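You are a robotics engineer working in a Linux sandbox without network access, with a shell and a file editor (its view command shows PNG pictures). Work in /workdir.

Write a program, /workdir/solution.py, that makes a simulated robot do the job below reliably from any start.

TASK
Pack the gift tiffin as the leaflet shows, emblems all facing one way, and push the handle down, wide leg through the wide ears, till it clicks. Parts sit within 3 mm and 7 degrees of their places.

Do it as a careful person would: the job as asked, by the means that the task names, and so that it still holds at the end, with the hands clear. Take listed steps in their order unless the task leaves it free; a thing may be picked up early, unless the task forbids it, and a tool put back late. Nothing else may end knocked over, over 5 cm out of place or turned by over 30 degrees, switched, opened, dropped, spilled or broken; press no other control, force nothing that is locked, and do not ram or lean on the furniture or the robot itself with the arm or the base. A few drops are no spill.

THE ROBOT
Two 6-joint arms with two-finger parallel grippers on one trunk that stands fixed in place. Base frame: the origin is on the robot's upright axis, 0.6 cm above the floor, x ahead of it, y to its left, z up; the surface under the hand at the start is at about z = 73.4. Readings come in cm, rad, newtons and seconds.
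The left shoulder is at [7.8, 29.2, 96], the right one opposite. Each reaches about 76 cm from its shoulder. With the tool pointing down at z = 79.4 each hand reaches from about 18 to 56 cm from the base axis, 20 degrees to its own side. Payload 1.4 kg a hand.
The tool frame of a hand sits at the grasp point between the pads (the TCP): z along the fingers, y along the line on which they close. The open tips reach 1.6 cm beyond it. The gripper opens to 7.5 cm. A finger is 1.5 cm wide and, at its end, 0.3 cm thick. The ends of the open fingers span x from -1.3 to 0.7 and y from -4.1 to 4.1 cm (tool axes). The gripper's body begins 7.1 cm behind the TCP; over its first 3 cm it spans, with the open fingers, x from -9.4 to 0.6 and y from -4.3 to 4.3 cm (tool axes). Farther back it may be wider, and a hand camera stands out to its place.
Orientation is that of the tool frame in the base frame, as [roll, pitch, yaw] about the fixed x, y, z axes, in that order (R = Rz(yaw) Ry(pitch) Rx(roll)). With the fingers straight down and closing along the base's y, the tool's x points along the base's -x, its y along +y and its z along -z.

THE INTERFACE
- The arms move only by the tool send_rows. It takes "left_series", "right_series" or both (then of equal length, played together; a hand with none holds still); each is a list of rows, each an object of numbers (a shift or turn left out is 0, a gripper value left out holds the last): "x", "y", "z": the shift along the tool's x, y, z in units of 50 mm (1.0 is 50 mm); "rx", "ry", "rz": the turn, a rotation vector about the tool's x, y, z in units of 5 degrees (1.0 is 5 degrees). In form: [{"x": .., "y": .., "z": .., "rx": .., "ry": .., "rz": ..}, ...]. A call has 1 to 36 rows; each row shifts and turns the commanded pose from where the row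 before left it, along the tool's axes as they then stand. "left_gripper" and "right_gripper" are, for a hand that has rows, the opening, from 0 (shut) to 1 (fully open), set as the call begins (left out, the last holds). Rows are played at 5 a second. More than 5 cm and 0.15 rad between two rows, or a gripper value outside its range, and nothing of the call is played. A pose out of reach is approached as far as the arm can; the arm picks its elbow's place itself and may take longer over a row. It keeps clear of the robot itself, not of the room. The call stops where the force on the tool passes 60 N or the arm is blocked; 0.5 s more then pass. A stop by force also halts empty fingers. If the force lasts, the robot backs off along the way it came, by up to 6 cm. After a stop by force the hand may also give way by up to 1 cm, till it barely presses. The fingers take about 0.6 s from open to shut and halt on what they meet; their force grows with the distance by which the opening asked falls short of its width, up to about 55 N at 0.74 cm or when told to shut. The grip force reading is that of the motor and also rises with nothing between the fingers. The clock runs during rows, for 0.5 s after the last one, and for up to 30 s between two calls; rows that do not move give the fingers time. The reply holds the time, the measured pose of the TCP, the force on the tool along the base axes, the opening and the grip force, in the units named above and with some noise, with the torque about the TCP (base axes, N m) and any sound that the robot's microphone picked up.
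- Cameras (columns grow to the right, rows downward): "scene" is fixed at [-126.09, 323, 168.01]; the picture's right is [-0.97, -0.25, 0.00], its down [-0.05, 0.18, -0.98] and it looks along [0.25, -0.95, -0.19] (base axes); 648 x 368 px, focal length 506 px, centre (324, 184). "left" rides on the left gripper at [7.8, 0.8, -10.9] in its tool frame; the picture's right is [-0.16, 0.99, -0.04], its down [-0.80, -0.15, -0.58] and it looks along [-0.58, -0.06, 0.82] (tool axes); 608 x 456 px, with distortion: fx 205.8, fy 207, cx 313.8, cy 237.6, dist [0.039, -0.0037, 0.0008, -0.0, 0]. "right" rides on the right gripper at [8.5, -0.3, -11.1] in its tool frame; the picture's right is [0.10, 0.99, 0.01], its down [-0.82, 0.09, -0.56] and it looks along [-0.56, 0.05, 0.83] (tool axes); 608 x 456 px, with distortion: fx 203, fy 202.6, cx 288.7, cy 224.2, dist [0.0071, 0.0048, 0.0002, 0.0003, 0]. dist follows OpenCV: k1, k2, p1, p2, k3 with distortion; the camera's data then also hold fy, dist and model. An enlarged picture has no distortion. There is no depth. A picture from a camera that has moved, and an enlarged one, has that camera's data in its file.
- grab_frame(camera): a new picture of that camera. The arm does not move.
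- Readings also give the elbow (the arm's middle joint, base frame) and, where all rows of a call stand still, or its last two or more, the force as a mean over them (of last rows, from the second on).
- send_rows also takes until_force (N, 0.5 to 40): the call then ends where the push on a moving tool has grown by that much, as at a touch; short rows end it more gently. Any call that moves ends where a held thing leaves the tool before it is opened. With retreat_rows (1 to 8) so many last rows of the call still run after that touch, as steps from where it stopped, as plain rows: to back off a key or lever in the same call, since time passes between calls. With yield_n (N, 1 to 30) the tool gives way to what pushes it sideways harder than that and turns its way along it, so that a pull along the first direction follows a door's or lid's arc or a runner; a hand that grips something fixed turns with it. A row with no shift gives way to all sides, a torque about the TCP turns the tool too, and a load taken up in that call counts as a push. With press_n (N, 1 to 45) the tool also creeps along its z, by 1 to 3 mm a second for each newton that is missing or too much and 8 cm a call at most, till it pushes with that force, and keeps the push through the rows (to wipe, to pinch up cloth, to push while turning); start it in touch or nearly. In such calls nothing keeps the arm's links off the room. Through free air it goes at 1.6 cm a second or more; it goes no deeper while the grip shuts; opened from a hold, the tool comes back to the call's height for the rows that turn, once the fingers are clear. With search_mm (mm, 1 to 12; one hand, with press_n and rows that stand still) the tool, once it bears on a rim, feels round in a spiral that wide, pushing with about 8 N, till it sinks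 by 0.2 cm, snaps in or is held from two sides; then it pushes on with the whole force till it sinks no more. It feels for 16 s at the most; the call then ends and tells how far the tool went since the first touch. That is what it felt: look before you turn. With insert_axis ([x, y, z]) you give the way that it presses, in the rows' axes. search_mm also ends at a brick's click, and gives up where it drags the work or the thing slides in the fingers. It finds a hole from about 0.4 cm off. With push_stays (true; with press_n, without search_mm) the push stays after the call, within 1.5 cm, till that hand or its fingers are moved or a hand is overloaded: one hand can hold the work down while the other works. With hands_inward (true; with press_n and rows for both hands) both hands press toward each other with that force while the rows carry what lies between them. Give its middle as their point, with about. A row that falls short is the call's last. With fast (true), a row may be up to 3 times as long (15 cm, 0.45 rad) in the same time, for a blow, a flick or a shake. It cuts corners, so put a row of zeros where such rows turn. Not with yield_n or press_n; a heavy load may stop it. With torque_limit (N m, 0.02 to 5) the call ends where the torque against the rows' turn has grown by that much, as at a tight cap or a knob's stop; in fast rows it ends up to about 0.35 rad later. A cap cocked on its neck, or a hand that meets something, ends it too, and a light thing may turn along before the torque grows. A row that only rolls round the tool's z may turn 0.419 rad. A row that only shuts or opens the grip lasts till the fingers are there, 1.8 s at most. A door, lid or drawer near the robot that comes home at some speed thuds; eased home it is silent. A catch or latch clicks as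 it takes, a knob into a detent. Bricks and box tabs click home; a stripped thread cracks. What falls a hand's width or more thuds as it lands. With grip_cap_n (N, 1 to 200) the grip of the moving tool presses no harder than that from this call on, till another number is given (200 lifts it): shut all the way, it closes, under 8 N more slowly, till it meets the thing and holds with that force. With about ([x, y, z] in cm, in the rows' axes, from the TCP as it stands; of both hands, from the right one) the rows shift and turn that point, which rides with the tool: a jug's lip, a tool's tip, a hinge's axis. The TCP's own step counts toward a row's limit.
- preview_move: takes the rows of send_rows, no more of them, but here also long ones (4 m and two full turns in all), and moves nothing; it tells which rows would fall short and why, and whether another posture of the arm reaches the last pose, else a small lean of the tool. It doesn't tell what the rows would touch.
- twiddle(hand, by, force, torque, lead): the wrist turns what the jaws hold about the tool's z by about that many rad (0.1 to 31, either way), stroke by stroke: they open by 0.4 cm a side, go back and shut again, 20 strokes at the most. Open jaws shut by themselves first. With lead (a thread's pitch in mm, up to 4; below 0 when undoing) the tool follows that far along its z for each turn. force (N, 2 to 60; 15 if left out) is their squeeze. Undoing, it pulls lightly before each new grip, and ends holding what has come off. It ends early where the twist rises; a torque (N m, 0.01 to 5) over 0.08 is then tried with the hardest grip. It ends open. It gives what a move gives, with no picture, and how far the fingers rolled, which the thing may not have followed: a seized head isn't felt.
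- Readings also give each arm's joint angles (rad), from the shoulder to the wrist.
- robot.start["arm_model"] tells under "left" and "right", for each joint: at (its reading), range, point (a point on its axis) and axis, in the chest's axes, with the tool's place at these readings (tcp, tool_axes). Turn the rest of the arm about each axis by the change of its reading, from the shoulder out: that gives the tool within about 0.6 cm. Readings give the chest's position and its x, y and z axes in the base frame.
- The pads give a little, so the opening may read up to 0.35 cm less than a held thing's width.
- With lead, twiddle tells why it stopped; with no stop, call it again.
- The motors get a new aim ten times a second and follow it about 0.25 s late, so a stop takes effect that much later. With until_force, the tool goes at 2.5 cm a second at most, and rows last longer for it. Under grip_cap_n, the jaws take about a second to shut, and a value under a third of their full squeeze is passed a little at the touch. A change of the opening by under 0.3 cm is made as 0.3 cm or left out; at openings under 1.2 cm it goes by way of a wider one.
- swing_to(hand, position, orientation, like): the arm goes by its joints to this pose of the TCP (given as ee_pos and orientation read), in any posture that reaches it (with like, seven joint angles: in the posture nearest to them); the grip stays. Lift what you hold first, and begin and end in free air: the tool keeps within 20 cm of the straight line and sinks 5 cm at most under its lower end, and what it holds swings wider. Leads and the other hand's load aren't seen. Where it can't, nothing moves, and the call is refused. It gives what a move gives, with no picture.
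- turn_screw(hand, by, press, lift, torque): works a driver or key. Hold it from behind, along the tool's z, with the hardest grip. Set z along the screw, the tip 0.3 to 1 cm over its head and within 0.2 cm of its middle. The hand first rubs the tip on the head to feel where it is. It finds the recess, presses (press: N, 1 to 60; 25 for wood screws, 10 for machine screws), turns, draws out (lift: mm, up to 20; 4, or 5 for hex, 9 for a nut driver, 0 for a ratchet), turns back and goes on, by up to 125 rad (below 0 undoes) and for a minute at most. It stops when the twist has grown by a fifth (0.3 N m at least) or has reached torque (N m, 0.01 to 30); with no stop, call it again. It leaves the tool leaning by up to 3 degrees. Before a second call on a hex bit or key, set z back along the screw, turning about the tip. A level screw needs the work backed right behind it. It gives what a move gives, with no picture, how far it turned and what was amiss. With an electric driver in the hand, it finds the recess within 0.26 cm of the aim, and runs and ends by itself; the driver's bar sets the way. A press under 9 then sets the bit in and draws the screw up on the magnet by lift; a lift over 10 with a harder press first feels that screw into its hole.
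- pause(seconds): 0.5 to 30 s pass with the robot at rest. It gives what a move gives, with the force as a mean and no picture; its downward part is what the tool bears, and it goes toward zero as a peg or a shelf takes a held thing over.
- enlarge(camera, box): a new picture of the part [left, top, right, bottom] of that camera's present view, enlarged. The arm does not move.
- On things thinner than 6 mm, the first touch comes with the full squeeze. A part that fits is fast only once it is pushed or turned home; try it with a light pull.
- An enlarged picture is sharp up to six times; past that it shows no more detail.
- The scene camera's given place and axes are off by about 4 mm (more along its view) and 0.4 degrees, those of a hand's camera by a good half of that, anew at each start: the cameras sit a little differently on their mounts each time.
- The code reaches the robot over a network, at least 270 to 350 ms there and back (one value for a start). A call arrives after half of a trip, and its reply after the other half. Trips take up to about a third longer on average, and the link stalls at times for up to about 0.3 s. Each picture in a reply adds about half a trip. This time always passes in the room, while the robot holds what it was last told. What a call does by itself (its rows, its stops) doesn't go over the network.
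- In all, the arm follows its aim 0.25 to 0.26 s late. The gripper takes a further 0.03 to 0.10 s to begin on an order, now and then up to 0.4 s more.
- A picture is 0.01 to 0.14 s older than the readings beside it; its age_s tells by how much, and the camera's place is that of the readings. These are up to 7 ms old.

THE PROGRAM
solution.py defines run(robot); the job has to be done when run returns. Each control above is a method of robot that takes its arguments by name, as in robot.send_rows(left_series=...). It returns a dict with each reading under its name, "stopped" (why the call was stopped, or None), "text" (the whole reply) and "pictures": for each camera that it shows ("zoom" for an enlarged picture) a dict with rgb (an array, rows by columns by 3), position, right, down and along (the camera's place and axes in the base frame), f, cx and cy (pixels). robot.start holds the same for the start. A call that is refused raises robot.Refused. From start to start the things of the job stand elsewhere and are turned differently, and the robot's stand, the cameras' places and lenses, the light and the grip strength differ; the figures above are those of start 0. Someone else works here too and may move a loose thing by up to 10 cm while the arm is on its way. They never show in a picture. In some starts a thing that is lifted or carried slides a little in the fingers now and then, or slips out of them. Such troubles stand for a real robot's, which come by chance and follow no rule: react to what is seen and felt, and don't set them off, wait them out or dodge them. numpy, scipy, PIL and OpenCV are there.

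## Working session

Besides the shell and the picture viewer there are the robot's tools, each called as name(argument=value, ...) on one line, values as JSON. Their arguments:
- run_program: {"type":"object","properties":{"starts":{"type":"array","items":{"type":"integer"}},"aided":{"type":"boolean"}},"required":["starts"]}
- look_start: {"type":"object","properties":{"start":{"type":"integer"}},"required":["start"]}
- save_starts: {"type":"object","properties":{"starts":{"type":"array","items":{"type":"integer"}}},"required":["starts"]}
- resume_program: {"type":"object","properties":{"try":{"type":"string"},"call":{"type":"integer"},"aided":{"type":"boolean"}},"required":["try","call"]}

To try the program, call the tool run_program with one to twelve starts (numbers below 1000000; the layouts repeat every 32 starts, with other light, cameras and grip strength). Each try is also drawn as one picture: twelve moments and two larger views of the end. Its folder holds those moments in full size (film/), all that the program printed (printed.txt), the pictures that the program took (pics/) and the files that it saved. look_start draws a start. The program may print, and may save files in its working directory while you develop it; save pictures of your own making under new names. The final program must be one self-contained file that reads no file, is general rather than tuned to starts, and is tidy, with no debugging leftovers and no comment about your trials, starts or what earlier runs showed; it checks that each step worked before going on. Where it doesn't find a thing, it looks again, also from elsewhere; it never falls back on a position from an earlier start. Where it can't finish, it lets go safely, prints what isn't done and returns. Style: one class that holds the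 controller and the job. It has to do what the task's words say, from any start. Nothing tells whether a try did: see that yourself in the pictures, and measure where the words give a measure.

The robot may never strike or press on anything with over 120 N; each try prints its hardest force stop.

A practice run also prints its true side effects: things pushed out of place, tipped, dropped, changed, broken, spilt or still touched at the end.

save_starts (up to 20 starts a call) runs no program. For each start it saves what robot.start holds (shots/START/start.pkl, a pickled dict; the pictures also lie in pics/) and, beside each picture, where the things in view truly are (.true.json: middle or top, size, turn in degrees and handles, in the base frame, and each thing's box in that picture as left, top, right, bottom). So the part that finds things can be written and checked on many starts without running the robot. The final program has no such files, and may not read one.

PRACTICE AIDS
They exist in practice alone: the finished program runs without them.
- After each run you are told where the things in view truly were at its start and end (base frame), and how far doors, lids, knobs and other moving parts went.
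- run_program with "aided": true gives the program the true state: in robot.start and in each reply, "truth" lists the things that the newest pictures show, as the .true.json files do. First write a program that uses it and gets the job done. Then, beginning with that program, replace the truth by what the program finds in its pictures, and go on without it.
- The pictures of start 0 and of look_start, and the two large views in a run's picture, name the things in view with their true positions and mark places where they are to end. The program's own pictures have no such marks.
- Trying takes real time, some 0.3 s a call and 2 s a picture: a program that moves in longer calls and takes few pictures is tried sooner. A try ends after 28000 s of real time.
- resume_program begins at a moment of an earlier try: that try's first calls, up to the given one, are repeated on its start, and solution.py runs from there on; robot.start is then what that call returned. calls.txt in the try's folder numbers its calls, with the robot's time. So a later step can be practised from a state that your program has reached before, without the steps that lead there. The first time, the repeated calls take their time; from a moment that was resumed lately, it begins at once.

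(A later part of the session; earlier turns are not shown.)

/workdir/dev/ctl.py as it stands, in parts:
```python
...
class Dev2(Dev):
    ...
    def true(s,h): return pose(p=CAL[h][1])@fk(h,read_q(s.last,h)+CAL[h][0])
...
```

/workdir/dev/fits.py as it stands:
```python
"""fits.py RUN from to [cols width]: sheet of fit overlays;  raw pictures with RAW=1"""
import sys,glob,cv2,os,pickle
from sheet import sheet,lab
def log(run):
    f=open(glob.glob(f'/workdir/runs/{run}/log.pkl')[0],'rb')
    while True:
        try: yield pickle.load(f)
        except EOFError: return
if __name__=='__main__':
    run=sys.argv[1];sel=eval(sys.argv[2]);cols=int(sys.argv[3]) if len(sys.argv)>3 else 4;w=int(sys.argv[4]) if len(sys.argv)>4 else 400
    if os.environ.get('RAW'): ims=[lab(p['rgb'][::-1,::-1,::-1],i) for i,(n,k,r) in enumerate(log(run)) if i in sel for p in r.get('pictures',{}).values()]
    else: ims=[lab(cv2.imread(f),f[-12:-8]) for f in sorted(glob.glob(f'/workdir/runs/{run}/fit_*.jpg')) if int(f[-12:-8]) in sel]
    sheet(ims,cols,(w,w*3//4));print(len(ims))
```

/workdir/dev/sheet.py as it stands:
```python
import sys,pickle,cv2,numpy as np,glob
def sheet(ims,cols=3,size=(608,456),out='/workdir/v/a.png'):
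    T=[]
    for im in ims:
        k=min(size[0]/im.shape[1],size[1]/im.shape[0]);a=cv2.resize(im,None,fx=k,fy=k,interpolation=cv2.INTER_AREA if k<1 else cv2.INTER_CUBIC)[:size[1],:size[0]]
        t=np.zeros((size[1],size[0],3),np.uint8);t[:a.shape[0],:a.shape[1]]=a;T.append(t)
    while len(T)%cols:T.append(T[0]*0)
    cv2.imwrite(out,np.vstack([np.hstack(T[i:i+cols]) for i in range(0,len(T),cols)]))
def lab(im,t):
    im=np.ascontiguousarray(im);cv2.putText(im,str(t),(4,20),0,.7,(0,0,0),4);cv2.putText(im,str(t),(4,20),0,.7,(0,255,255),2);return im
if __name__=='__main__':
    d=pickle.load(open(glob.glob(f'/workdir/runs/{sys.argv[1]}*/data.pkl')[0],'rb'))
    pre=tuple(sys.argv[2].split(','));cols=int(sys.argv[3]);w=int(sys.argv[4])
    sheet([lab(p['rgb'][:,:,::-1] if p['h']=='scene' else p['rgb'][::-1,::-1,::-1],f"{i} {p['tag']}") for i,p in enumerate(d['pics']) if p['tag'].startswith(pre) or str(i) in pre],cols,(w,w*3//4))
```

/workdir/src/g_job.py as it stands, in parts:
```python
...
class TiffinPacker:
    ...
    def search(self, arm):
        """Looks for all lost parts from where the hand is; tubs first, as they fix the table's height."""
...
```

```bash
cd /workdir && for s in 2 11 27; do echo == $s; grep -B2 "SEATED.*tub\|RAISE" runs/021_start$s/trace.txt | cut -c1-150 | grep -v "^--" | sed -e 's/sup [0-9.]* sh/sh/' -e 's/mf .* ERR/ERR/' ; done | head -120
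```

```text
== 2
  86  178   see l deep tin sh 1.00 lead 28 #10 [36.73 30.73 73.52] y-88.5 l0.0 ERR[-0.07 0.33 -0.06] dyaw -0.5
  86  178   see l first choco tub sh 1.00 #11 [36.76 30.69 74.01] y1.7 l0.8 ERR[-0.15 0.27 -0.05]
  86  178   SEATED first choco tub [0.03 -0.04 0.05] yaw 90.2 lean 0.8
 112  234   see l deep tin sh 1.00 lead 30 #12 [36.83 30.75 73.51] y-88.5 l0.0 ERR[-0.17 0.35 -0.08] dyaw -0.5
 112  234   see l second choco tub sh 1.00 #13 [36.80 30.86 77.31] y61.7 l0.6 ERR[-0.21 0.35 0.14]
 112  234   SEATED second choco tub [-0.03 0.11 0.29] yaw 150.2 lean 0.6
 165  354   see l yellow tin sh 1.00 lead 26 #15 [36.88 30.81 80.44] y-89.0 l0.0 ERR[-0.12 0.41 -0.09] dyaw -0.0
 165  354   see l cheese tub sh 1.00 #16 [36.79 30.91 81.47] y51.4 l0.9 ERR[-0.12 0.53 0.20]
 165  354   SEATED cheese tub [-0.08 0.10 0.29] yaw 140.4 lean 0.9
 213  464   see l red tin sh 1.00 lead 31 #18 [36.98 30.77 84.68] y-89.5 l0.0 ERR[-0.02 0.37 -0.05] dyaw -0.5
 213  464   see l jam tub sh 1.00 #19 [36.95 30.76 85.53] y20.4 l0.9 ERR[0.05 0.39 0.06]
 213  464   SEATED jam tub [-0.03 -0.01 0.11] yaw 110.0 lean 0.9
== 11
  81  175   see r deep tin sh 1.00 lead 23 #10 [33.79 -10.26 73.25] y6.0 l0.0 ERR[-1.21 0.44 0.10] dyaw 1.0
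  81  175   see r first choco tub sh 1.00 #11 [34.13 -10.26 73.43] y-14.4 l1.5 ERR[-1.10 0.51 -0.16]
  81  175   UNSEATED first choco tub [0.34 0.00 -0.25] yaw -20.4 lean 1.5
  96  219   see l deep tin sh 1.00 lead 24 #12 [33.02 -10.06 73.32] y5.7 l0.0 ERR[-1.08 0.54 0.18] dyaw 0.7
  96  219   see l first choco tub sh 1.00 #13 [33.17 -10.09 73.74] y-14.4 l3.0 ERR[-1.18 0.55 0.15]
  96  219   SEATED first choco tub [0.15 -0.03 -0.01] yaw -20.2 lean 3.0
 127  287   see r deep tin sh 1.00 lead 25 #14 [32.86 -10.18 73.31] y5.9 l0.0 ERR[-1.24 0.42 0.16] dyaw 0.9
 127  287   see r second choco tub sh 1.00 #15 [32.65 -10.48 77.12] y35.6 l1.6 ERR[-1.32 0.34 0.53]
 127  287   UNSEATED second choco tub [-0.21 -0.30 0.37] yaw 29.7 lean 1.6
 144  334   see l deep tin sh 1.00 lead 27 #16 [33.09 -10.05 73.42] y5.6 l0.1 ERR[-1.01 0.55 0.27] dyaw 0.6
 144  334   see l second choco tub sh 1.00 #17 [33.03 -10.18 77.29] y35.6 l0.3 ERR[-0.96 0.61 0.70]
 144  334   SEATED second choco tub [-0.05 -0.13 0.43] yaw 30.0 lean 0.3
 203  469   see r yellow tin sh 1.00 lead 29 #19 [32.89 -10.29 80.20] y5.6 l0.0 ERR[-1.11 0.41 0.22] dyaw 0.6
 203  469   see r cheese tub sh 1.00 #20 [32.91 -10.13 81.02] y-44.7 l1.5 ERR[-1.21 0.43 0.32]
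 203  469   SEATED cheese tub [0.02 0.16 0.10] yaw -50.3 lean 1.5
 217  504   settled in 3 [-0.44 -0.03 -0.48 0.16 0.23 -0.44] F [-12 -1 1]
 219  507      . [0.22 0.03 0.62 0.17 -0.59 -0.43] z79.6 F [2 0 -4] w0.34
 219  507   RAISE in follow a pose is out of the left hand's reach
 258  603      . [0.27 0.27 -0.07 0.81 -0.50 0.34] z80.0 F [-4 -3 2] w7.50
 259  603   see r jam tub sh 1.00 #22 [38.03 4.86 73.42] y10.9 l0.0 ERR[-1.07 0.56 0.32]
 259  603   RAISE in pick the jam tub stands otherwise than planned for
 284  652   see r red tin sh 1.00 lead 29 #24 [32.98 -10.17 84.26] y6.1 l0.0 ERR[-1.12 0.43 0.18] dyaw 0.1
 284  652   see r jam tub sh 1.00 #25 [33.07 -10.28 85.12] y16.0 l1.9 ERR[-1.05 0.46 0.32]
 284  652   SEATED jam tub [0.09 -0.11 0.13] yaw 9.9 lean 1.9
== 27
  34   71   went r [40.1 6.4 86.9] q [0.85 0.91 -0.62 1.01 -0.26 0.88] miss [-0.0 -0.2 0.1 -0.5 -0.1 -0.3]
  35   71   see r deep tin sh 1.00 lead 23 #9 [44.28 14.85 73.94] y174.8 l0.1 ERR[-1.22 -0.74 0.20] dyaw -0.2
  35   71   RAISE in follow a pose is out of the right hand's reach
  81  180   see r deep tin sh 1.00 lead 23 #11 [38.58 0.99 73.92] y-102.6 l0.0 ERR[-1.42 -0.81 0.17] dyaw -0.6
  81  180   see r first choco tub sh 1.00 #12 [38.34 0.96 74.78] y8.0 l1.1 ERR[-1.53 -0.75 0.59]
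  81  180   UNSEATED first choco tub [-0.24 -0.03 0.44] yaw 110.6 lean 1.1
  96  226   see l deep tin sh 1.00 lead 22 #13 [38.56 1.05 73.91] y-102.8 l0.1 ERR[-1.44 -0.75 0.16] dyaw -0.8
  96  226   see l first choco tub sh 1.00 #14 [38.91 0.94 74.46] y8.0 l1.3 ERR[-1.47 -0.69 0.27]
  96  226   UNSEATED first choco tub [0.35 -0.11 0.12] yaw 110.8 lean 1.3
 112  276   see r deep tin sh 1.00 lead 23 #15 [38.44 0.99 73.89] y-103.1 l0.0 ERR[-1.46 -0.91 0.14] dyaw -0.1
 112  276   see r first choco tub sh 1.00 #16 [37.94 1.13 74.72] y8.0 l1.0 ERR[-1.54 -0.78 0.53]
 112  276   UNSEATED first choco tub [-0.50 0.14 0.40] yaw 111.1 lean 1.0
 127  319   see r deep tin sh 1.00 lead 25 #17 [38.40 1.05 73.90] y-103.0 l0.0 ERR[-1.40 -0.85 0.16] dyaw 0.0
 127  319   see r first choco tub sh 1.00 #18 [38.78 0.98 74.13] y8.0 l0.6 ERR[-1.41 -0.92 -0.06]
 127  319   UNSEATED first choco tub [0.38 -0.07 -0.20] yaw 111.0 lean 0.6
 137  347    settled in 4 [0.03 0.03 0.02 -0.04 0.28 -0.55] F [4 5 -4]
 138  350       . [0.22 -0.24 0.12 -0.53 -0.05 -1.03] z84.3 F [0 -1 -2] w0.00
 138  350   RAISE in centre the first choco tub is off the middle of its tin
 141  360   see r deep tin sh 1.00 lead 25 #19 [38.41 1.02 73.87] y-103.1 l0.0 ERR[-1.39 -0.88 0.13] dyaw -0.1
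 141  360   see r first choco tub sh 1.00 #20 [38.29 1.10 74.06] y8.0 l0.6 ERR[-1.40 -0.90 -0.12]
 141  360   SEATED first choco tub [-0.13 0.08 -0.24] yaw 111.1 lean 0.6
 168  417   see r deep tin sh 1.00 lead 24 #21 [38.42 1.02 73.87] y-103.2 l0.0 ERR[-1.38 -0.88 0.12] dyaw -0.2
 168  417   see r second choco tub sh 1.00 #22 [38.02 0.64 77.31] y37.0 l0.5 ERR[-1.39 -0.85 0.02]
 168  417   UNSEATED second choco tub [-0.40 -0.38 -0.01] yaw 140.2 lean 0.5
 183  459   see l deep tin sh 1.00 lead 26 #23 [38.39 1.27 73.82] y-103.0 l0.0 ERR[-1.41 -0.63 0.08] dyaw 0.0
 183  459   see l second choco tub sh 1.00 #24 [38.48 1.28 77.26] y37.0 l0.7 ERR[-1.44 -0.52 -0.03]
 183  459   SEATED second choco tub [0.09 0.01 -0.01] yaw 140.0 lean 0.7
 218  538   settled in 3 [-0.39 -0.16 -0.42 -0.15 0.58 -0.43] F [-10 -3 2]
 220  543      . [0.00 -0.04 0.34 0.00 -0.05 -0.28] z79.4 F [-2 0 -3] w5.11
 220  543   RAISE in follow a pose is out of the right hand's reach
 234  572   see r yellow tin sh 1.00 lead 33 #26 [38.54 1.17 80.79] y-102.8 l0.0 ERR[-1.16 -0.73 0.23] dyaw 0.2
 234  572   see r cheese tub sh 1.00 #27 [38.38 1.03 81.76] y47.0 l0.3 ERR[-1.22 -0.76 0.47]
 234  572   UNSEATED cheese tub [-0.16 -0.14 0.24] yaw 149.8 lean 0.3
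 252  624   see l yellow tin sh 1.00 lead 27 #28 [38.58 1.34 80.85] y-102.4 l0.0 ERR[-1.12 -0.56 0.29] dyaw 0.6
 252  624   see l cheese tub sh 1.00 #29 [38.55 1.33 81.94] y47.0 l1.0 ERR[-1.24 -0.64 0.65]
 252  624   SEATED cheese tub [-0.03 -0.01 0.36] yaw 149.4 lean 1.0
 311  746   see r red tin sh 1.00 lead 24 #31 [38.42 1.04 84.85] y-103.0 l0.0 ERR[-1.28 -0.66 0.10] dyaw 0.0
 311  746   see r jam tub sh 1.00 #32 [38.30 1.00 85.71] y36.8 l0.1 ERR[-1.30 -0.70 0.22]
 311  746   SEATED jam tub [-0.11 -0.04 0.12] yaw 139.8 lean 0.1
```

```bash
cd /workdir && awk '$1>=150 && $1<=168' runs/021_start27/trace.txt | cut -c1-170; echo; awk '$1>=108 && $1<=127' runs/021_start11/trace.txt | cut -c1-170; echo;  awk '$1>=64 && $1<=81' runs/021_start11/trace.txt | cut -c1-170
```

```text
 150  380      . [0.08 -0.06 0.48 0.16 0.07 -0.34] z79.3 F [-1 -1 -4] w5.15
 151  383      . [0.05 -0.02 0.17 0.16 0.00 -0.34] z83.3 F [8 -1 -1] w5.07
 152  383   load second choco tub sup 0.99 sh 0.73 [48.68 -37.26 79.54] y4.2 l1.5 moved [-0.24 -0.02 0.36 0.13 -1.88 -0.04] w5.07 ERR[-1.16 -0.76 0.05]
 152  383  STACK
 153  389   went r [37.8 0.6 88.7] q [0.77 0.59 -0.15 0.75 -0.02 0.08] miss [0.0 -0.1 -0.2 -0.9 0.3 -1.1]
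 154  389   load second choco tub sup 0.95 sh 0.74 [38.34 1.04 85.41] y37.9 l0.7 moved [0.00 0.00 0.01 -0.05 0.26 0.02] w5.07 ERR[-1.26 -0.58 -0.08] tilt 1
 154  389   see r deep tin sup 0.82 sh 0.77 lead 23 #19 [38.39 1.10 73.81] y-103.0 l0.0 mf 87/40 s0.975 t73.85 ERR[-1.41 -0.80 0.07] dyaw -0.0
 155  392      . [0.12 0.20 -0.17 0.65 -0.42 0.21] z86.7 F [1 1 2] w5.07
 156  394      . [0.12 0.09 0.15 0.35 -0.14 0.13] z86.7 F [2 2 1] w5.07
 156  394   settled in 2 [0.12 0.09 0.15 0.35 -0.14 0.13] F [2 2 1]
 157  394   load second choco tub sup 0.80 sh 0.74 [38.45 1.12 82.92] y36.9 l1.8 moved [-0.15 0.01 0.14 -0.05 1.36 0.02] w5.07 ERR[-1.02 -0.45 -0.17] tilt 2
 157  394   see r deep tin sup 0.85 sh 0.76 lead 24 #19 [38.41 1.13 73.83] y-103.0 l0.0 mf 89/41 s0.975 t73.84 ERR[-1.39 -0.77 0.08] dyaw 0.0
 158  396      . [0.08 0.11 0.31 0.38 -0.40 0.11] z85.3 F [5 6 -1] w5.07
 159  398      . [0.00 -0.11 -0.23 -0.03 -0.16 -0.06] z83.8 F [-0 -0 1] w5.07
 160  400      . [-0.08 -0.10 -0.13 -0.03 -0.15 0.05] z82.3 F [0 -1 2] w5.07
 161  402      . [-0.04 0.01 -0.07 0.01 -0.11 0.24] z81.1 F [0 -1 2] w5.07
 162  403      . [0.00 -0.04 -0.02 0.01 -0.11 0.07] z81.1 F [-0 0 2] w5.07
 162  403   settled in 2 [0.00 -0.04 -0.02 0.01 -0.11 0.07] F [-0 0 2]
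 163  405      . [0.03 0.02 0.03 0.00 -0.11 0.07] z80.9 F [-0 0 2] w5.07
 163  405   LET_GO
 165  408      . [-0.16 -0.15 0.43 -0.32 0.28 0.13] z82.4 F [3 3 -2] w5.97
 166  410      . [-0.17 -0.08 0.49 -0.21 0.14 0.13] z87.4 F [1 0 -3] w5.97
 166  410  CENTRE
 167  417   went r [41.0 -1.2 89.0] q [0.57 0.83 -0.54 1.24 0.11 1.33] miss [-0.2 0.1 0.4 0.5 0.8 -0.4]
 168  417   see r deep tin sup 0.88 sh 1.00 lead 24 #21 [38.42 1.02 73.87] y-103.2 l0.0 mf 89/42 s0.975 t73.84 ERR[-1.38 -0.88 0.12] dyaw -0.2
 168  417   see r second choco tub sup 0.85 sh 1.00 #22 [38.02 0.64 77.31] y37.0 l0.5 mf 89/43 s0.975 t73.84 ERR[-1.39 -0.85 0.02]
 168  417   UNSEATED second choco tub [-0.40 -0.38 -0.01] yaw 140.2 lean 0.5
 168  417   NUDGE

 108  254      . [0.05 -0.03 0.21 -0.16 0.36 -0.22] z78.7 F [1 0 -4] w5.15
 109  256      . [-0.05 -0.25 0.15 -0.16 0.25 -0.45] z82.7 F [-0 0 -4] w5.15
 110  256   load second choco tub sup 0.99 sh 0.74 [41.85 -17.47 79.16] y0.3 l0.7 moved [-0.01 0.08 0.03 0.36 0.43 -0.13] w5.15 ERR[-0.74 0.55 0.27]
 110  256  STACK
 111  261   went r [32.6 -10.4 88.1] q [0.60 0.15 0.51 0.53 0.02 -0.04] miss [-0.2 0.0 -0.1 -0.4 0.5 0.0]
 112  261   load second choco tub sup 0.96 sh 0.74 [33.30 -10.08 84.74] y35.6 l1.1 moved [-0.03 -0.00 0.06 0.23 -0.34 -0.09] w5.15 ERR[-0.82 0.61 0.25] tilt 1
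 112  261   see r deep tin sup 0.91 sh 0.76 lead 24 #12 [33.12 -9.95 73.32] y5.8 l0.1 mf 94/33 s0.974 t73.30 ERR[-0.98 0.65 0.18] dyaw 0.8
 113  264      . [0.26 0.09 -0.17 0.35 -0.11 -0.05] z86.1 F [-1 -0 2] w5.15
 114  266      . [0.15 0.10 0.15 0.37 -0.31 -0.03] z86.1 F [-4 -3 -0] w5.15
 114  266   settled in 2 [0.15 0.10 0.15 0.37 -0.31 -0.03] F [-4 -3 -0]
 115  266   load second choco tub sup 0.82 sh 0.74 [33.10 -9.95 82.42] y35.8 l2.2 moved [-0.14 0.01 0.10 -0.02 1.80 0.03] w5.15 ERR[-0.65 0.69 0.13] tilt 1
 115  266   see r deep tin sup 0.89 sh 0.76 lead 26 #12 [33.18 -10.06 73.32] y5.6 l0.0 mf 98/34 s0.973 t73.30 ERR[-0.92 0.53 0.17] dyaw 0.6
 116  268      . [0.03 -0.18 0.06 0.38 -0.26 -0.18] z84.6 F [0 -1 3] w5.15
 117  270      . [0.01 -0.09 -0.10 0.41 -0.31 -0.01] z83.1 F [0 1 2] w5.15
 118  272      . [-0.20 -0.01 -0.02 0.41 -0.31 0.22] z81.6 F [-1 1 2] w5.15
 119  274      . [0.02 0.05 0.18 0.45 -0.35 0.11] z80.4 F [-0 0 2] w5.15
 120  275      . [0.02 -0.01 0.13 0.34 -0.22 -0.01] z80.4 F [-1 0 -2] w5.15
 121  277      . [-0.04 0.00 0.00 0.32 -0.01 0.15] z80.4 F [2 1 -4] w5.15
 121  277   settled in 3 [-0.04 0.00 0.00 0.32 -0.01 0.15] F [2 1 -4]
 122  278      . [0.00 -0.01 -0.09 0.39 -0.11 0.04] z80.3 F [2 1 -3] w5.15
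 122  278   LET_GO
 124  281      . [-0.18 -0.12 -0.05 0.06 0.06 -0.08] z81.7 F [0 1 -3] w5.94
 125  284      . [-0.08 -0.03 -0.06 0.09 -0.06 -0.16] z86.7 F [-1 0 -4] w5.94
 125  284  CENTRE
 126  287   went r [35.1 -7.8 88.9] q [0.63 0.68 -0.27 1.23 0.01 -0.03] miss [-0.0 -0.0 -0.3 -0.7 -0.2 -0.6]
 127  287   see r deep tin sup 0.82 sh 1.00 lead 25 #14 [32.86 -10.18 73.31] y5.9 l0.0 mf 98/35 s0.973 t73.30 ERR[-1.24 0.42 0.16] dyaw 0.9
 127  287   see r second choco tub sup 0.97 sh 1.00 #15 [32.65 -10.48 77.12] y35.6 l1.6 mf 98/36 s0.973 t73.30 ERR[-1.32 0.34 0.53]
 127  287   UNSEATED second choco tub [-0.21 -0.30 0.37] yaw 29.7 lean 1.6
 127  287   NUDGE

  65  148      . [-0.06 -0.07 0.64 0.31 -0.58 -0.14] z79.2 F [0 1 -4] w5.15
  66  150      . [-0.09 -0.13 0.03 0.33 -0.49 -0.24] z83.2 F [1 -0 -4] w5.15
  67  150   load first choco tub sup 0.98 sh 0.78 [42.53 -2.99 79.40] y-7.7 l0.2 moved [-0.05 0.03 0.03 0.11 0.10 -0.03] w5.15 ERR[-0.87 0.81 0.31]
  67  150  STACK
  68  154   went r [33.7 -10.6 88.5] q [0.59 0.28 0.32 0.73 -0.01 0.03] miss [0.2 -0.1 -0.3 0.7 -1.0 -0.9]
  69  154   load first choco tub sup 0.96 sh 0.78 [33.85 -10.20 85.04] y-13.1 l1.1 moved [-0.00 -0.00 0.02 0.32 -0.12 -0.07] w5.15 ERR[-0.73 0.42 0.25] tilt 1
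  69  154   see r deep tin sup 0.86 sh 0.73 lead 24 #9 [34.16 -10.22 73.30] y5.7 l0.0 mf 80/25 s0.974 t73.27 ERR[-0.84 0.48 0.15] dyaw 0.7
  70  157      . [-0.01 0.01 -0.23 0.12 0.28 -0.22] z86.4 F [2 2 0] w5.15
  70  157   settled in 1 [-0.01 0.01 -0.23 0.12 0.28 -0.22] F [2 2 0]
  71  157   load first choco tub sup 0.97 sh 0.77 [34.22 -10.25 82.83] y-14.1 l0.4 moved [0.02 -0.01 -0.02 0.04 0.05 -0.01] w5.15 ERR[-0.79 0.46 0.24]
  71  157   see r deep tin sup 0.91 sh 0.74 lead 23 #9 [34.16 -10.27 73.27] y5.6 l0.0 mf 81/26 s0.974 t73.25 ERR[-0.84 0.44 0.12] dyaw 0.6
  72  160      . [-0.19 0.09 -0.13 -0.05 0.45 0.08] z84.8 F [-0 0 2] w5.15
  73  162      . [0.01 0.08 -0.30 -0.05 0.45 -0.03] z83.3 F [-1 -1 2] w5.15
  74  163      . [-0.08 -0.01 0.04 -0.05 0.45 -0.03] z81.8 F [0 -0 2] w5.15
  75  165      . [-0.12 0.03 0.10 -0.01 0.40 0.03] z80.3 F [-1 -0 2] w5.15
  76  166      . [-0.02 -0.01 0.06 -0.04 0.45 -0.03] z79.2 F [-0 -1 2] w5.15
  76  166   settled in 1 [-0.02 -0.01 0.06 -0.04 0.45 -0.03] F [-0 -1 2]
  76  166   LET_GO
  78  170      . [-0.13 -0.22 0.43 -0.04 0.45 0.14] z80.7 F [2 -1 -3] w5.63
  79  172      . [-0.12 -0.22 0.34 -0.10 0.55 0.14] z85.7 F [-0 -1 -3] w5.63
  79  172  CENTRE
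  80  175   went r [36.1 -8.0 88.9] q [0.61 0.71 -0.32 1.25 0.01 -0.02] miss [-0.2 -0.2 0.2 -0.2 1.3 0.7]
  81  175   see r deep tin sup 0.83 sh 1.00 lead 23 #10 [33.79 -10.26 73.25] y6.0 l0.0 mf 81/27 s0.974 t73.25 ERR[-1.21 0.44 0.10] dyaw 1.0
  81  175   see r first choco tub sup 0.89 sh 1.00 #11 [34.13 -10.26 73.43] y-14.4 l1.5 mf 81/28 s0.974 t73.25 ERR[-1.10 0.51 -0.16]
  81  175   UNSEATED first choco tub [0.34 0.00 -0.25] yaw -20.4 lean 1.5
  81  175   NUDGE
```

```bash
cd /workdir/dev && export OMP_NUM_THREADS=1 OPENBLAS_NUM_THREADS=1 && RAW=1 python3 fits.py 021_start27 "[81,152,154,157,168,234]" 3 640
```

```text
6
```

View /workdir/v/a.png

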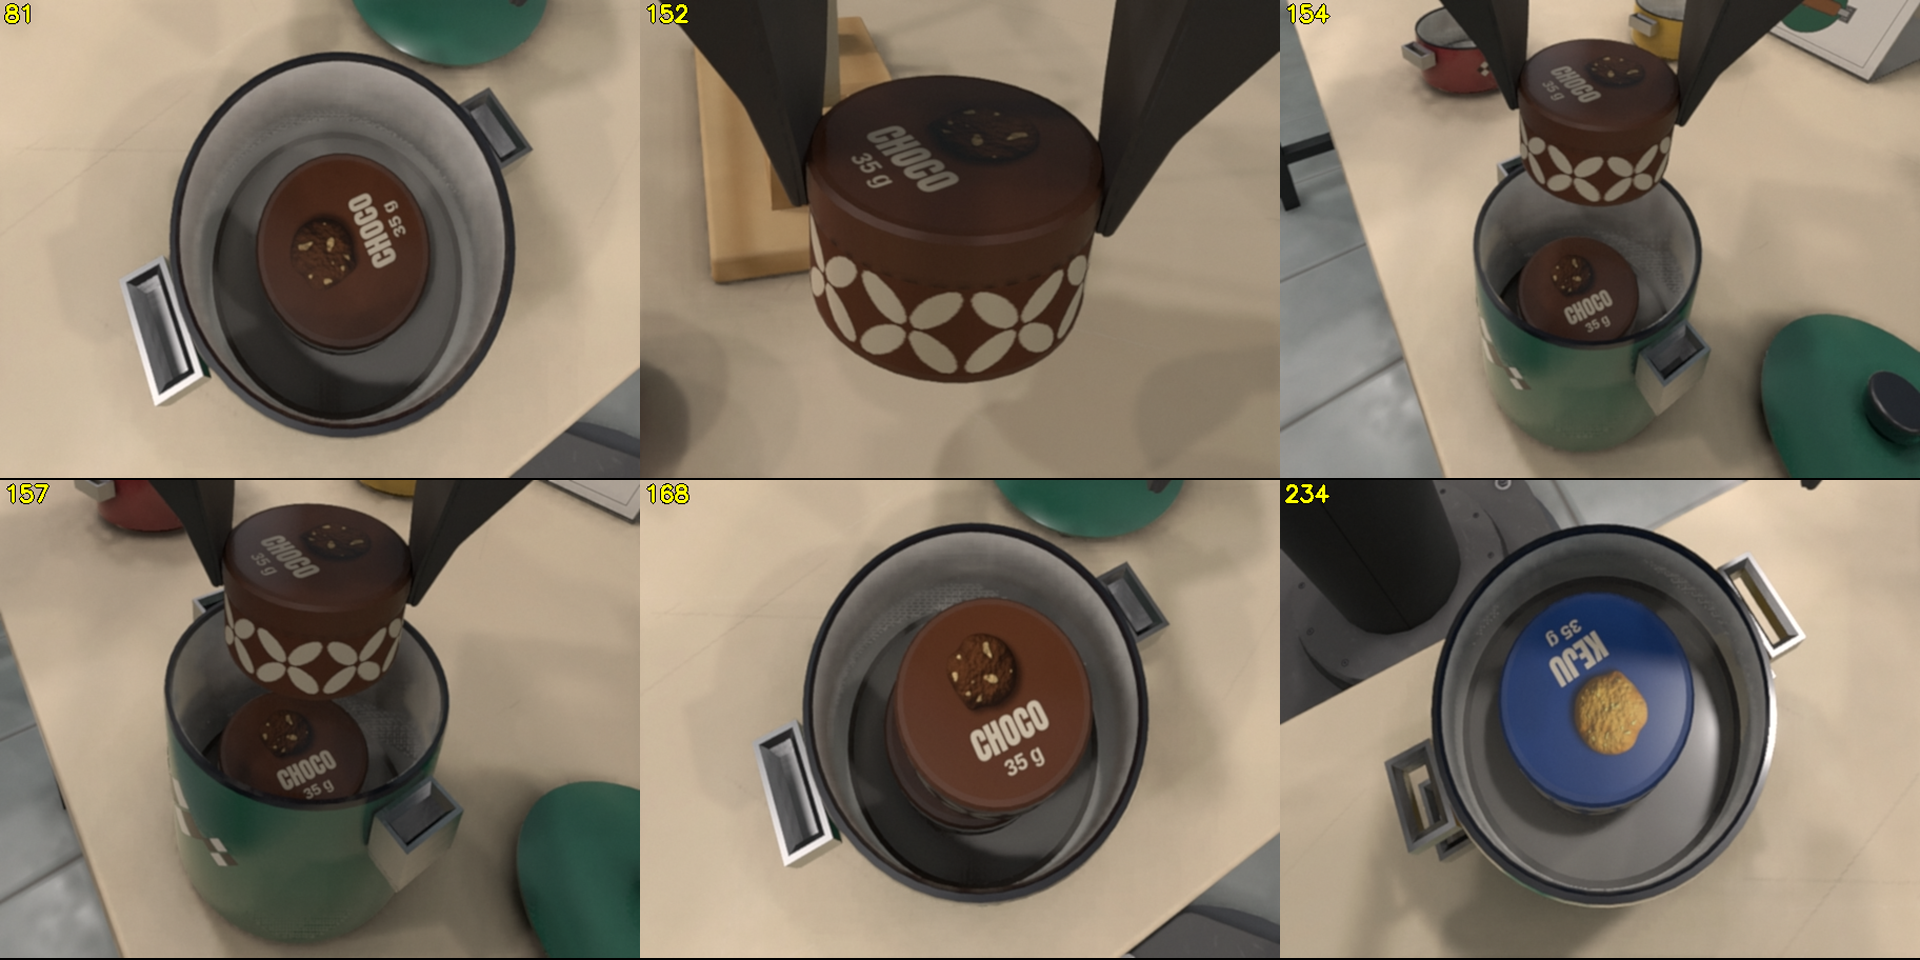

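```bash
cd /workdir/dev && cat > bias.py <<'E'
"""load ERR minus base ERR in the same picture, as radial, sideways, up"""
import re,glob,sys,numpy as np,collections
D=collections.defaultdict(list)
for f in sum([glob.glob(f'/workdir/runs/{p}/trace.txt') for p in sys.argv[1:]],[]):
    L=open(f).read().split('\n')
    for a,b in zip(L,L[1:]):
        if ' load ' in a and ' see ' in b and a[:4]==b[:4] and 'ERR' in a and 'ERR' in b:
            e=[np.array(re.search(r'ERR\[(.*?)\]',x)[1].split(),float) for x in (a,b)]
            p=np.array(re.search(r'\[(.*?)\]',b)[1].split(),float)
            r=p[:2]-[6,30 if 'see l' in b else -30];r/=np.linalg.norm(r);d=e[0]-e[1]
            n=re.search('load (.*?) sup (\S+)',a)
            D[n[1]].append([d[:2]@r,d[1]*r[0]-d[0]*r[1],d[2],float(n[2])])
np.set_printoptions(precision=2,suppress=True,linewidth=200)
for k,v in D.items():
    v=np.array(v);print('%-17s'%k,len(v),v.mean(0),v.std(0),abs(v).max(0)[:3])
E
python3 bias.py "01[6-9]*" "021*"; sed -n 1,40p fit2.py; cat lib.py
```

```text
first choco tub   8 [0.08 0.   0.05 0.94] [0.08 0.07 0.09 0.05] [0.2  0.11 0.14]
second choco tub  8 [ 0.17 -0.   -0.02  0.91] [0.16 0.07 0.15 0.06] [0.49 0.13 0.28]
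yellow tin        8 [ 0.04 -0.06 -0.03  0.92] [0.08 0.07 0.09 0.04] [0.21 0.15 0.17]
cheese tub        8 [0.04 0.   0.02 0.97] [0.04 0.04 0.07 0.02] [0.08 0.07 0.14]
red tin           8 [0.04 0.06 0.08 0.95] [0.07 0.04 0.09 0.02] [0.15 0.11 0.24]
jam tub           8 [0.03 0.   0.04 0.97] [0.03 0.03 0.04 0.02] [0.07 0.05 0.13]
lid               8 [-0.06  0.05  0.22  0.91] [0.07 0.12 0.09 0.02] [0.13 0.26 0.43]
handle            7 [ 0.13 -0.06 -0.03  0.94] [0.09 0.01 0.12 0.02] [0.25 0.08 0.23]
import sys,time
from vis0 import *
from sheet import *
def calib(f,D,items,its=8,fixed=()):
    D=dict(D);names=[n for n in D if n not in fixed]
    for it in range(its):
        sh=make_shape(*f(D));V0=np.vstack(sh.solids);dV=[];dW=[]
        for n in names:
            s,w=f({**D,n:D[n]+.01});dV.append((np.vstack(s)-V0)/.01);dW.append((np.array(w)-np.array(sh.wires))/.01)
        H=np.eye(len(names))*3;b=np.zeros(len(names));sup=[]
        for o in items:
            r=refine(o['v'],sh,o['M'],None,prior=(.02,.02,.02,3,3,3));o['M']=r.M;o['f']=r;o['support']=r.support;sup.append(r.support)
            if r.support<.5: continue
            ab=sh.ab[r.e.i];a,bb,t=ab[:,0].astype(int),ab[:,1].astype(int),ab[:,2:]
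            Jd=[]
            for dv,dw in zip(dV,dW):
                dp=dv[a]*(1-t)+dv[bb]*t
                if len(dw):
                    k=r.e.i<0;dp[k]=dw[0][1]*np.array([0,0,1])+dw[0][2]*r.e.N[k]
                Jd.append((dp*r.g).sum(1))
            Jd=np.array(Jd).T;w=np.maximum(r.w,.3*r.inside*r.e.W*(r.off!=0)*(it<its-3));B=r.J.T@(Jd*w[:,None]);A=r.J.T@(r.J*w[:,None])+np.eye(6)*1e-2
            H+=Jd.T@(Jd*w[:,None])-B.T@np.linalg.solve(A,B);b+=Jd.T@(w*r.res)-B.T@np.linalg.solve(A,r.J.T@(w*r.res))
        x=np.linalg.solve(H,b)
        for n,dx in zip(names,x): D[n]=round(float(D[n]+np.clip(dx*1.3,-.15,.15)),3)
    print(np.percentile(sup,[0,10,50,90]),D)
    return D
if __name__=='__main__':
  fits=pickle.load(open('fits.pkl','rb'));P={r:pickle.load(open(f'/workdir/runs/{r}/data.pkl','rb'))['pics'] for r in ('007_start1','007_start8')}
  ims=[];res={}
  for k,(f,D) in DIM.items():
    items=[o for o in fits if o['kind']==k]
    for o in items:o['v']=make_view(P[o['run']][o['i']])
    res[k]=calib(f,D,items,12,fixed=('h','rf','zf','rm')+(('z0',) if k=='lid' and 0 else ()))
    ims+=[lab(draw(o['v'],o['f']),o['i']) for o in items[2::len(items)//3][:3]]
    for o in items:o['A']=o['f'].A;del o['v'],o['f']
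  pickle.dump(fits,open('fits2.pkl','wb'));pickle.dump(res,open('dims.pkl','wb'));sheet(ims,3,(500,375))
import glob
for f in sorted(glob.glob('/workdir/src/*.py')): exec(compile(open(f).read(),f,'exec'))
import pickle,json,time,sys
from sheet import sheet,lab
np.set_printoptions(precision=3,suppress=True,linewidth=170)
def cam_of(p):
    C=shift(*p['position']);C[:3,:3]=Rotation.from_matrix(np.c_[p['right'],p['down'],p['along']]).as_matrix();return C
def undist(p,k=1):
    K=np.array([[p['f'],0,p['cx']-.5],[0,p['fy'],p['cy']-.5],[0,0,1]]);K2=np.array([[p['f']*k,0,p['cx']*k-.5],[0,p['f']*k,p['cy']*k-.5],[0,0,1]])
    m=cv2.initUndistortRectifyMap(K,np.array(p['dist'],float),None,K2,(608*k,456*k),cv2.CV_32FC1)
    return {**p,'rgb':cv2.remap(p['rgb'],*m,cv2.INTER_CUBIC),'f':p['f']*k,'cx':p['cx']*k,'cy':p['cy']*k}
def draw(v,shape,M,above=-9,k=1,im=None,flip=True):
    if im is None:
        im=(255*(v.rgb[:,:,::-1]/max(np.percentile(v.rgb,99),100)).clip(0,1)**.7*(.75+.25*v.clear[...,None])).astype(np.uint8)
        im=cv2.resize(im,None,fx=k,fy=k,interpolation=cv2.INTER_CUBIC)
    e=outline(v,shape,M,above);z=v.focal/e.seen[:,2];o,s=nearest_edges(v,e,max(1.5,.04*z.mean()))
    for u,g,c in zip(e.pixels,(s>0)&(abs(o)<np.maximum(.06*z,1.4)),pixels_at(v.clear,e.pixels)):
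        cv2.circle(im,tuple(np.rint(((u+.5)*k-.5)*16).astype(int).clip(-1e6,1e6).astype(int)),int(20*k**.5),(255,128,0) if not c else (0,255,0) if g else (0,0,255),-1,cv2.LINE_AA,4)
    return im[::-1,::-1] if flip else im
def rp(r,h):
    T=shift(*r[h+'_ee_pos']);T[:3,:3]=Rotation.from_euler('xyz',r[h+'_orientation']).as_matrix();return T
def shape_of(n): return DEEP_TIN if 'deep' in n else TUB if 'tub' in n else LID if 'lid' in n else HANDLE if 'handle' in n else FLAT_TIN
def true_pose(t): return shift(*t['centre'][:2],t['foot_top_z'][0])@turn(Z,t['yaw']*DEG)/workdir/dev/bias.py:11: SyntaxWarning: invalid escape sequence '\S'
  n=re.search('load (.*?) sup (\S+)',a)
```

```bash
cd /workdir/dev && export OMP_NUM_THREADS=1 OPENBLAS_NUM_THREADS=1 && python3 fits.py 021_start27 "[152,234]" 3 660; python3 - <<'E'
import json,glob
t=json.load(open(glob.glob('/workdir/shots/27/pics/*scene*.true.json')[0]))
t=t['things'] if isinstance(t,dict) else t
for x in t: print({k:v for k,v in x.items() if k not in('box',)})
E
```

```text
3
{'name': 'deep tiffin tin', 'centre': [42.6, 11.4, 77.4], 'size': [11.4, 9.2, 7.4], 'yaw': 175.0, 'tilt': 0, 'foot_top_z': [73.7, 81.1]}
{'name': 'choco cookie tub', 'centre': [32.9, -25.2, 75.3], 'size': [5.4, 5.4, 3.0], 'yaw': -24.0, 'tilt': 0, 'foot_top_z': [73.7, 76.8]}
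{'name': 'choco cookie tub', 'centre': [50.0, -36.4, 75.3], 'size': [5.4, 5.4, 3.0], 'yaw': -136.0, 'tilt': 0, 'foot_top_z': [73.7, 76.8]}
{'name': 'yellow tiffin tin', 'centre': [68.3, 15.5, 76.1], 'size': [11.4, 9.2, 4.7], 'yaw': -7.0, 'tilt': 0, 'foot_top_z': [73.7, 78.5]}
{'name': 'cheese cookie tub', 'centre': [64.8, -11.2, 75.3], 'size': [5.4, 5.4, 3.0], 'yaw': -130.0, 'tilt': 0, 'foot_top_z': [73.7, 76.8]}
{'name': 'red tiffin tin', 'centre': [49.8, 25.1, 76.1], 'size': [11.4, 9.2, 4.7], 'yaw': 3.0, 'tilt': 0, 'foot_top_z': [73.7, 78.5]}
{'name': 'jam cookie tub', 'centre': [48.9, -27.1, 75.3], 'size': [5.4, 5.4, 3.0], 'yaw': -79.0, 'tilt': 0, 'foot_top_z': [73.7, 76.8]}
{'name': 'tiffin lid', 'centre': [45.4, -9.5, 75.2], 'size': [9.1, 9.1, 2.9], 'yaw': -103.0, 'tilt': 0, 'foot_top_z': [73.7, 76.7]}
{'name': 'tiffin handle', 'centre': [63.4, -29.2, 82.8], 'size': [10.5, 2.0, 16.1], 'yaw': -155.0, 'tilt': 2, 'foot_top_z': [74.7, 90.9]}
{'name': 'handle stand', 'centre': [63.5, -29.4, 75.7], 'size': [16.1, 7.6, 4.0], 'yaw': -155.0, 'tilt': 0, 'foot_top_z': [73.7, 77.7]}
```

View /workdir/v/a.png

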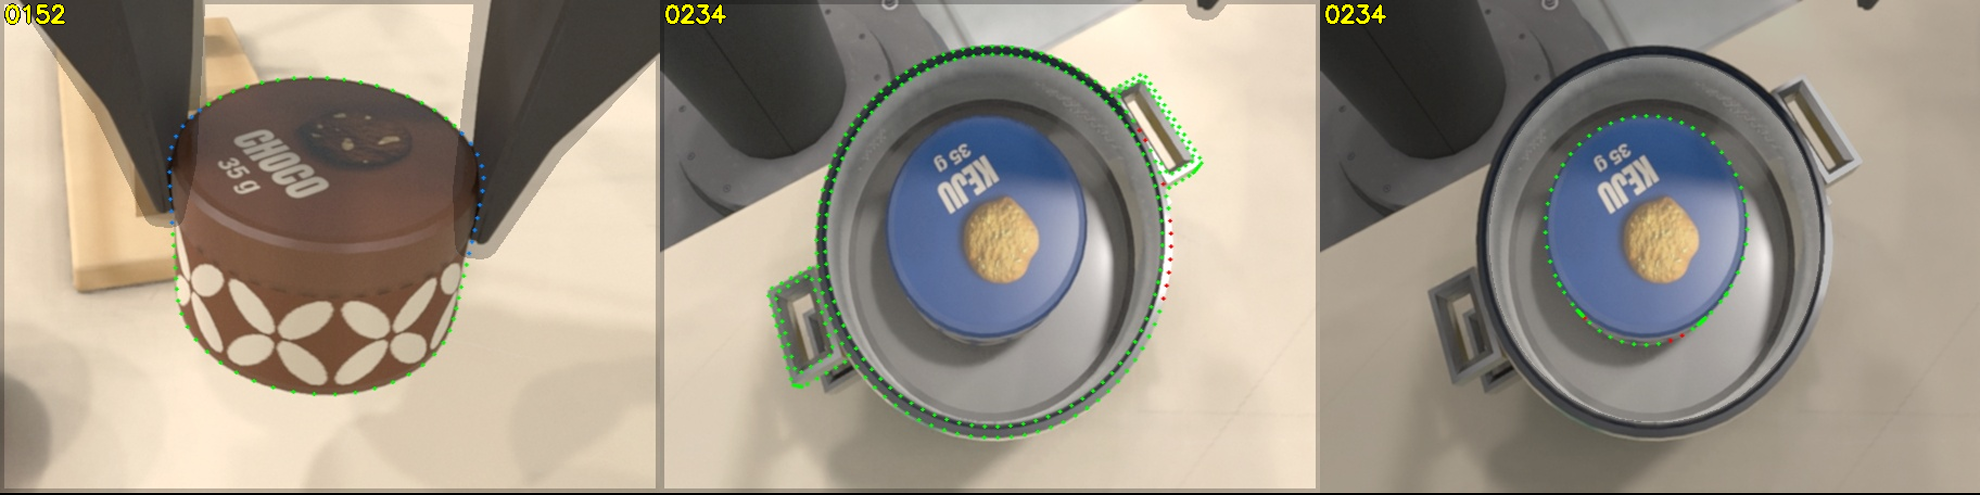

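```bash
cd /workdir && awk '($1>=212 && $1<=218)||($1>=226 && $1<=233)||($1>=240 && $1<=245)||($1>=252 && $1<=257)||($1>=262 && $1<=272)' runs/021_start0/trace.txt | grep -v settled | cut -c1-120; echo; awk '($1>=104 && $1<=110)||($1>=118 && $1<=126)||($1>=132 && $1<=138)' runs/021_start27/trace.txt | grep -v settled | cut -c1-120
```

```text
 212  464    went l [38.6 10.9 92.0] q [-0.56 0.59 -0.28 1.34 0.31 -1.43] miss [0.1 0.2 0.3 0.4 -1.1 0.9]
 213  466       . [0.01 0.04 0.01 0.60 -0.80 0.44] z88.5 F [5 -5 0] w0.00
 214  468       . [-0.01 0.05 -0.07 0.79 -0.58 0.29] z86.3 F [0 -1 -0] w0.00
 215  470       . [-0.08 0.05 -0.20 0.90 -0.29 0.20] z85.1 F [-0 -0 3] w0.00
 216  472       . [0.08 -0.09 0.11 0.79 -0.41 0.26] z85.1 F [-6 3 0] w0.00
 217  473       . [-0.05 0.01 0.04 0.90 -0.30 0.31] z85.1 F [-6 4 0] w0.00
 218  476       . [-0.28 0.11 -0.01 1.04 0.01 0.60] z92.0 F [-6 4 -2] w0.00
 226  505       . [-0.01 -0.04 0.01 0.10 0.45 0.40] z85.1 F [-1 1 3] w0.00
 227  507       . [0.07 0.02 0.39 -0.17 0.05 0.47] z85.1 F [4 -3 -2] w0.00
 228  508       . [-0.02 0.01 0.24 -0.04 0.23 0.47] z85.1 F [0 0 -3] w0.00
 229  510       . [-0.11 0.07 0.04 0.10 0.45 0.45] z85.1 F [-0 -0 -4] w0.00
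 230  512       . [-0.16 0.06 -0.15 0.19 0.72 0.38] z85.1 F [4 -2 -1] w0.00
 231  513       . [0.11 -0.06 0.03 0.09 0.34 0.42] z85.1 F [3 -1 -1] w0.00
 232  515       . [0.10 -0.03 0.03 0.04 0.37 0.48] z85.1 F [-1 0 -3] w0.00
 233  518       . [-0.00 0.06 0.11 0.11 0.69 0.63] z92.0 F [1 1 -3] w0.00
 240  538       . [0.01 0.00 0.02 0.11 0.32 0.15] z85.1 F [-0 -1 2] w0.00
 241  540       . [-0.12 0.07 0.09 0.36 0.73 0.07] z85.1 F [-6 2 -0] w0.00
 242  541       . [-0.11 0.09 0.05 0.42 0.71 0.18] z85.1 F [1 0 0] w0.00
 243  543       . [0.02 0.01 0.13 0.20 0.51 0.09] z85.1 F [5 -3 0] w0.00
 244  545       . [0.02 -0.00 0.10 0.20 0.51 0.09] z85.1 F [3 -3 -1] w0.00
 245  548       . [0.06 -0.06 0.03 0.36 0.56 0.15] z91.9 F [-5 2 -2] w0.00
 252  568       . [0.02 -0.04 0.05 0.08 0.50 0.07] z85.1 F [0 -1 3] w0.08
 253  570       . [0.16 -0.09 0.39 -0.25 0.01 0.11] z85.1 F [6 -3 -0] w0.08
 254  572       . [-0.16 0.13 0.14 0.09 0.50 0.18] z85.1 F [-1 0 -2] w0.08
 255  573       . [-0.13 0.10 0.02 0.15 0.59 0.15] z85.1 F [6 -3 -2] w0.08
 256  575       . [0.04 -0.01 -0.03 0.09 0.50 0.18] z85.1 F [3 -2 -1] w0.08
 257  578       . [-0.02 -0.04 0.11 0.15 0.58 0.15] z92.0 F [0 -1 -3] w0.08
 257  578   RAISE in centre the cheese tub is off the middle of its tin
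 257  578  RECOVER
 257  578  CENTRE
 262  594       . [-0.03 -0.04 -0.07 0.29 0.33 0.04] z88.5 F [-6 3 -0] w0.04
 263  596       . [0.65 -0.40 -0.60 -0.56 -1.05 0.11] z86.3 F [2 -2 13] w0.04
 264  598       . [0.50 -0.27 -0.51 -0.81 -1.48 -0.10] z86.3 F [-3 2 17] w0.04
 265  600       . [1.23 -0.67 -0.44 -2.54 -4.00 -0.86] z86.3 F [-3 3 18] w0.08
 266  601       . [0.90 -0.53 -0.46 -2.45 -3.93 -0.94] z86.3 F [-5 1 17] w0.08
 267  603       . [-0.87 0.47 0.55 -0.12 -0.13 -0.30] z85.0 F [-0 -0 3] w0.00
 268  605       . [-0.26 0.19 0.39 -0.08 -0.03 -0.22] z85.0 F [-5 4 0] w0.00
 269  606       . [-0.23 0.10 0.27 0.03 0.04 -0.14] z85.0 F [5 -3 -0] w0.04
 270  608       . [-0.02 0.02 0.09 0.07 0.14 -0.11] z85.0 F [5 -3 -1] w0.04
 271  611       . [-0.09 0.08 -0.02 0.28 0.47 -0.12] z91.9 F [-4 2 -2] w0.04
 272  614   went l [38.5 8.0 93.3] q [-0.75 0.53 -0.21 1.22 0.09 1.37] miss [0.2 0.1 0.2 -0.0 -0.8 0.4]

 104  256       . [-0.36 -0.10 -0.03 0.51 0.82 0.69] z78.0 F [3 2 0] w0.00
 105  258       . [-0.29 -0.14 -0.02 0.22 1.26 0.69] z78.0 F [6 3 1] w0.00
 106  259       . [-0.04 -0.07 -0.04 0.16 1.26 0.46] z78.0 F [5 4 0] w0.00
 107  261       . [-0.04 -0.07 -0.04 0.16 1.26 0.46] z78.0 F [5 3 1] w0.00
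 108  263       . [-0.03 -0.06 -0.03 0.16 1.26 0.46] z78.0 F [4 4 -1] w0.00
 109  264       . [-0.01 -0.05 -0.03 0.16 1.26 0.46] z78.0 F [5 4 1] w0.00
 110  267       . [0.58 0.02 0.73 0.06 -0.31 0.04] z84.3 F [1 -1 -4] w0.00
 118  298       . [-0.00 0.06 -0.14 -0.01 0.52 -0.62] z78.0 F [5 4 -1] w0.00
 119  299       . [-0.00 -0.32 -0.24 -0.55 0.70 -0.14] z78.0 F [-7 -4 2] w0.00
 120  301       . [-0.03 -0.11 -0.16 -0.45 0.49 -0.03] z78.0 F [-0 1 2] w0.00
 121  303       . [0.07 0.02 -0.08 -0.41 0.24 0.02] z78.0 F [1 0 3] w0.00
 122  304       . [0.07 0.02 -0.08 -0.41 0.24 0.02] z78.0 F [0 0 2] w0.00
 123  306       . [0.07 0.02 0.04 -0.34 0.10 -0.02] z78.0 F [-7 -4 2] w0.00
 124  308       . [0.07 0.02 0.04 -0.34 0.10 -0.02] z78.0 F [-8 -3 2] w0.00
 125  311       . [-0.24 -0.09 0.08 -0.74 0.31 -0.07] z84.3 F [-10 -5 -0] w0.00
 126  319   went r [41.0 -1.4 89.0] q [0.57 0.83 -0.54 1.24 0.11 1.33] miss [-0.0 -0.1 0.4 -1.0 -0.4 -1.0]
 132  339       . [-0.02 -0.00 -0.00 -0.08 0.04 0.07] z79.2 F [-4 -3 3] w0.00
 133  341       . [0.00 0.00 0.01 -0.10 -0.00 0.07] z78.0 F [-5 -4 2] w0.00
 134  342       . [-0.29 -0.02 0.15 -0.16 0.33 -0.36] z78.0 F [4 3 -2] w0.00
 135  344       . [-0.14 -0.04 0.09 -0.15 0.39 -0.40] z78.0 F [4 4 -3] w0.00
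 136  346       . [-0.03 -0.07 0.07 -0.10 0.28 -0.55] z78.0 F [5 4 -2] w0.00
 137  347       . [0.03 0.03 0.02 -0.04 0.28 -0.55] z78.0 F [4 5 -4] w0.00
 138  350       . [0.22 -0.24 0.12 -0.53 -0.05 -1.03] z84.3 F [0 -1 -2] w0.00
 138  350   RAISE in centre the first choco tub is off the middle of its tin
 138  350  RECOVER
 138  350  CENTRE
```

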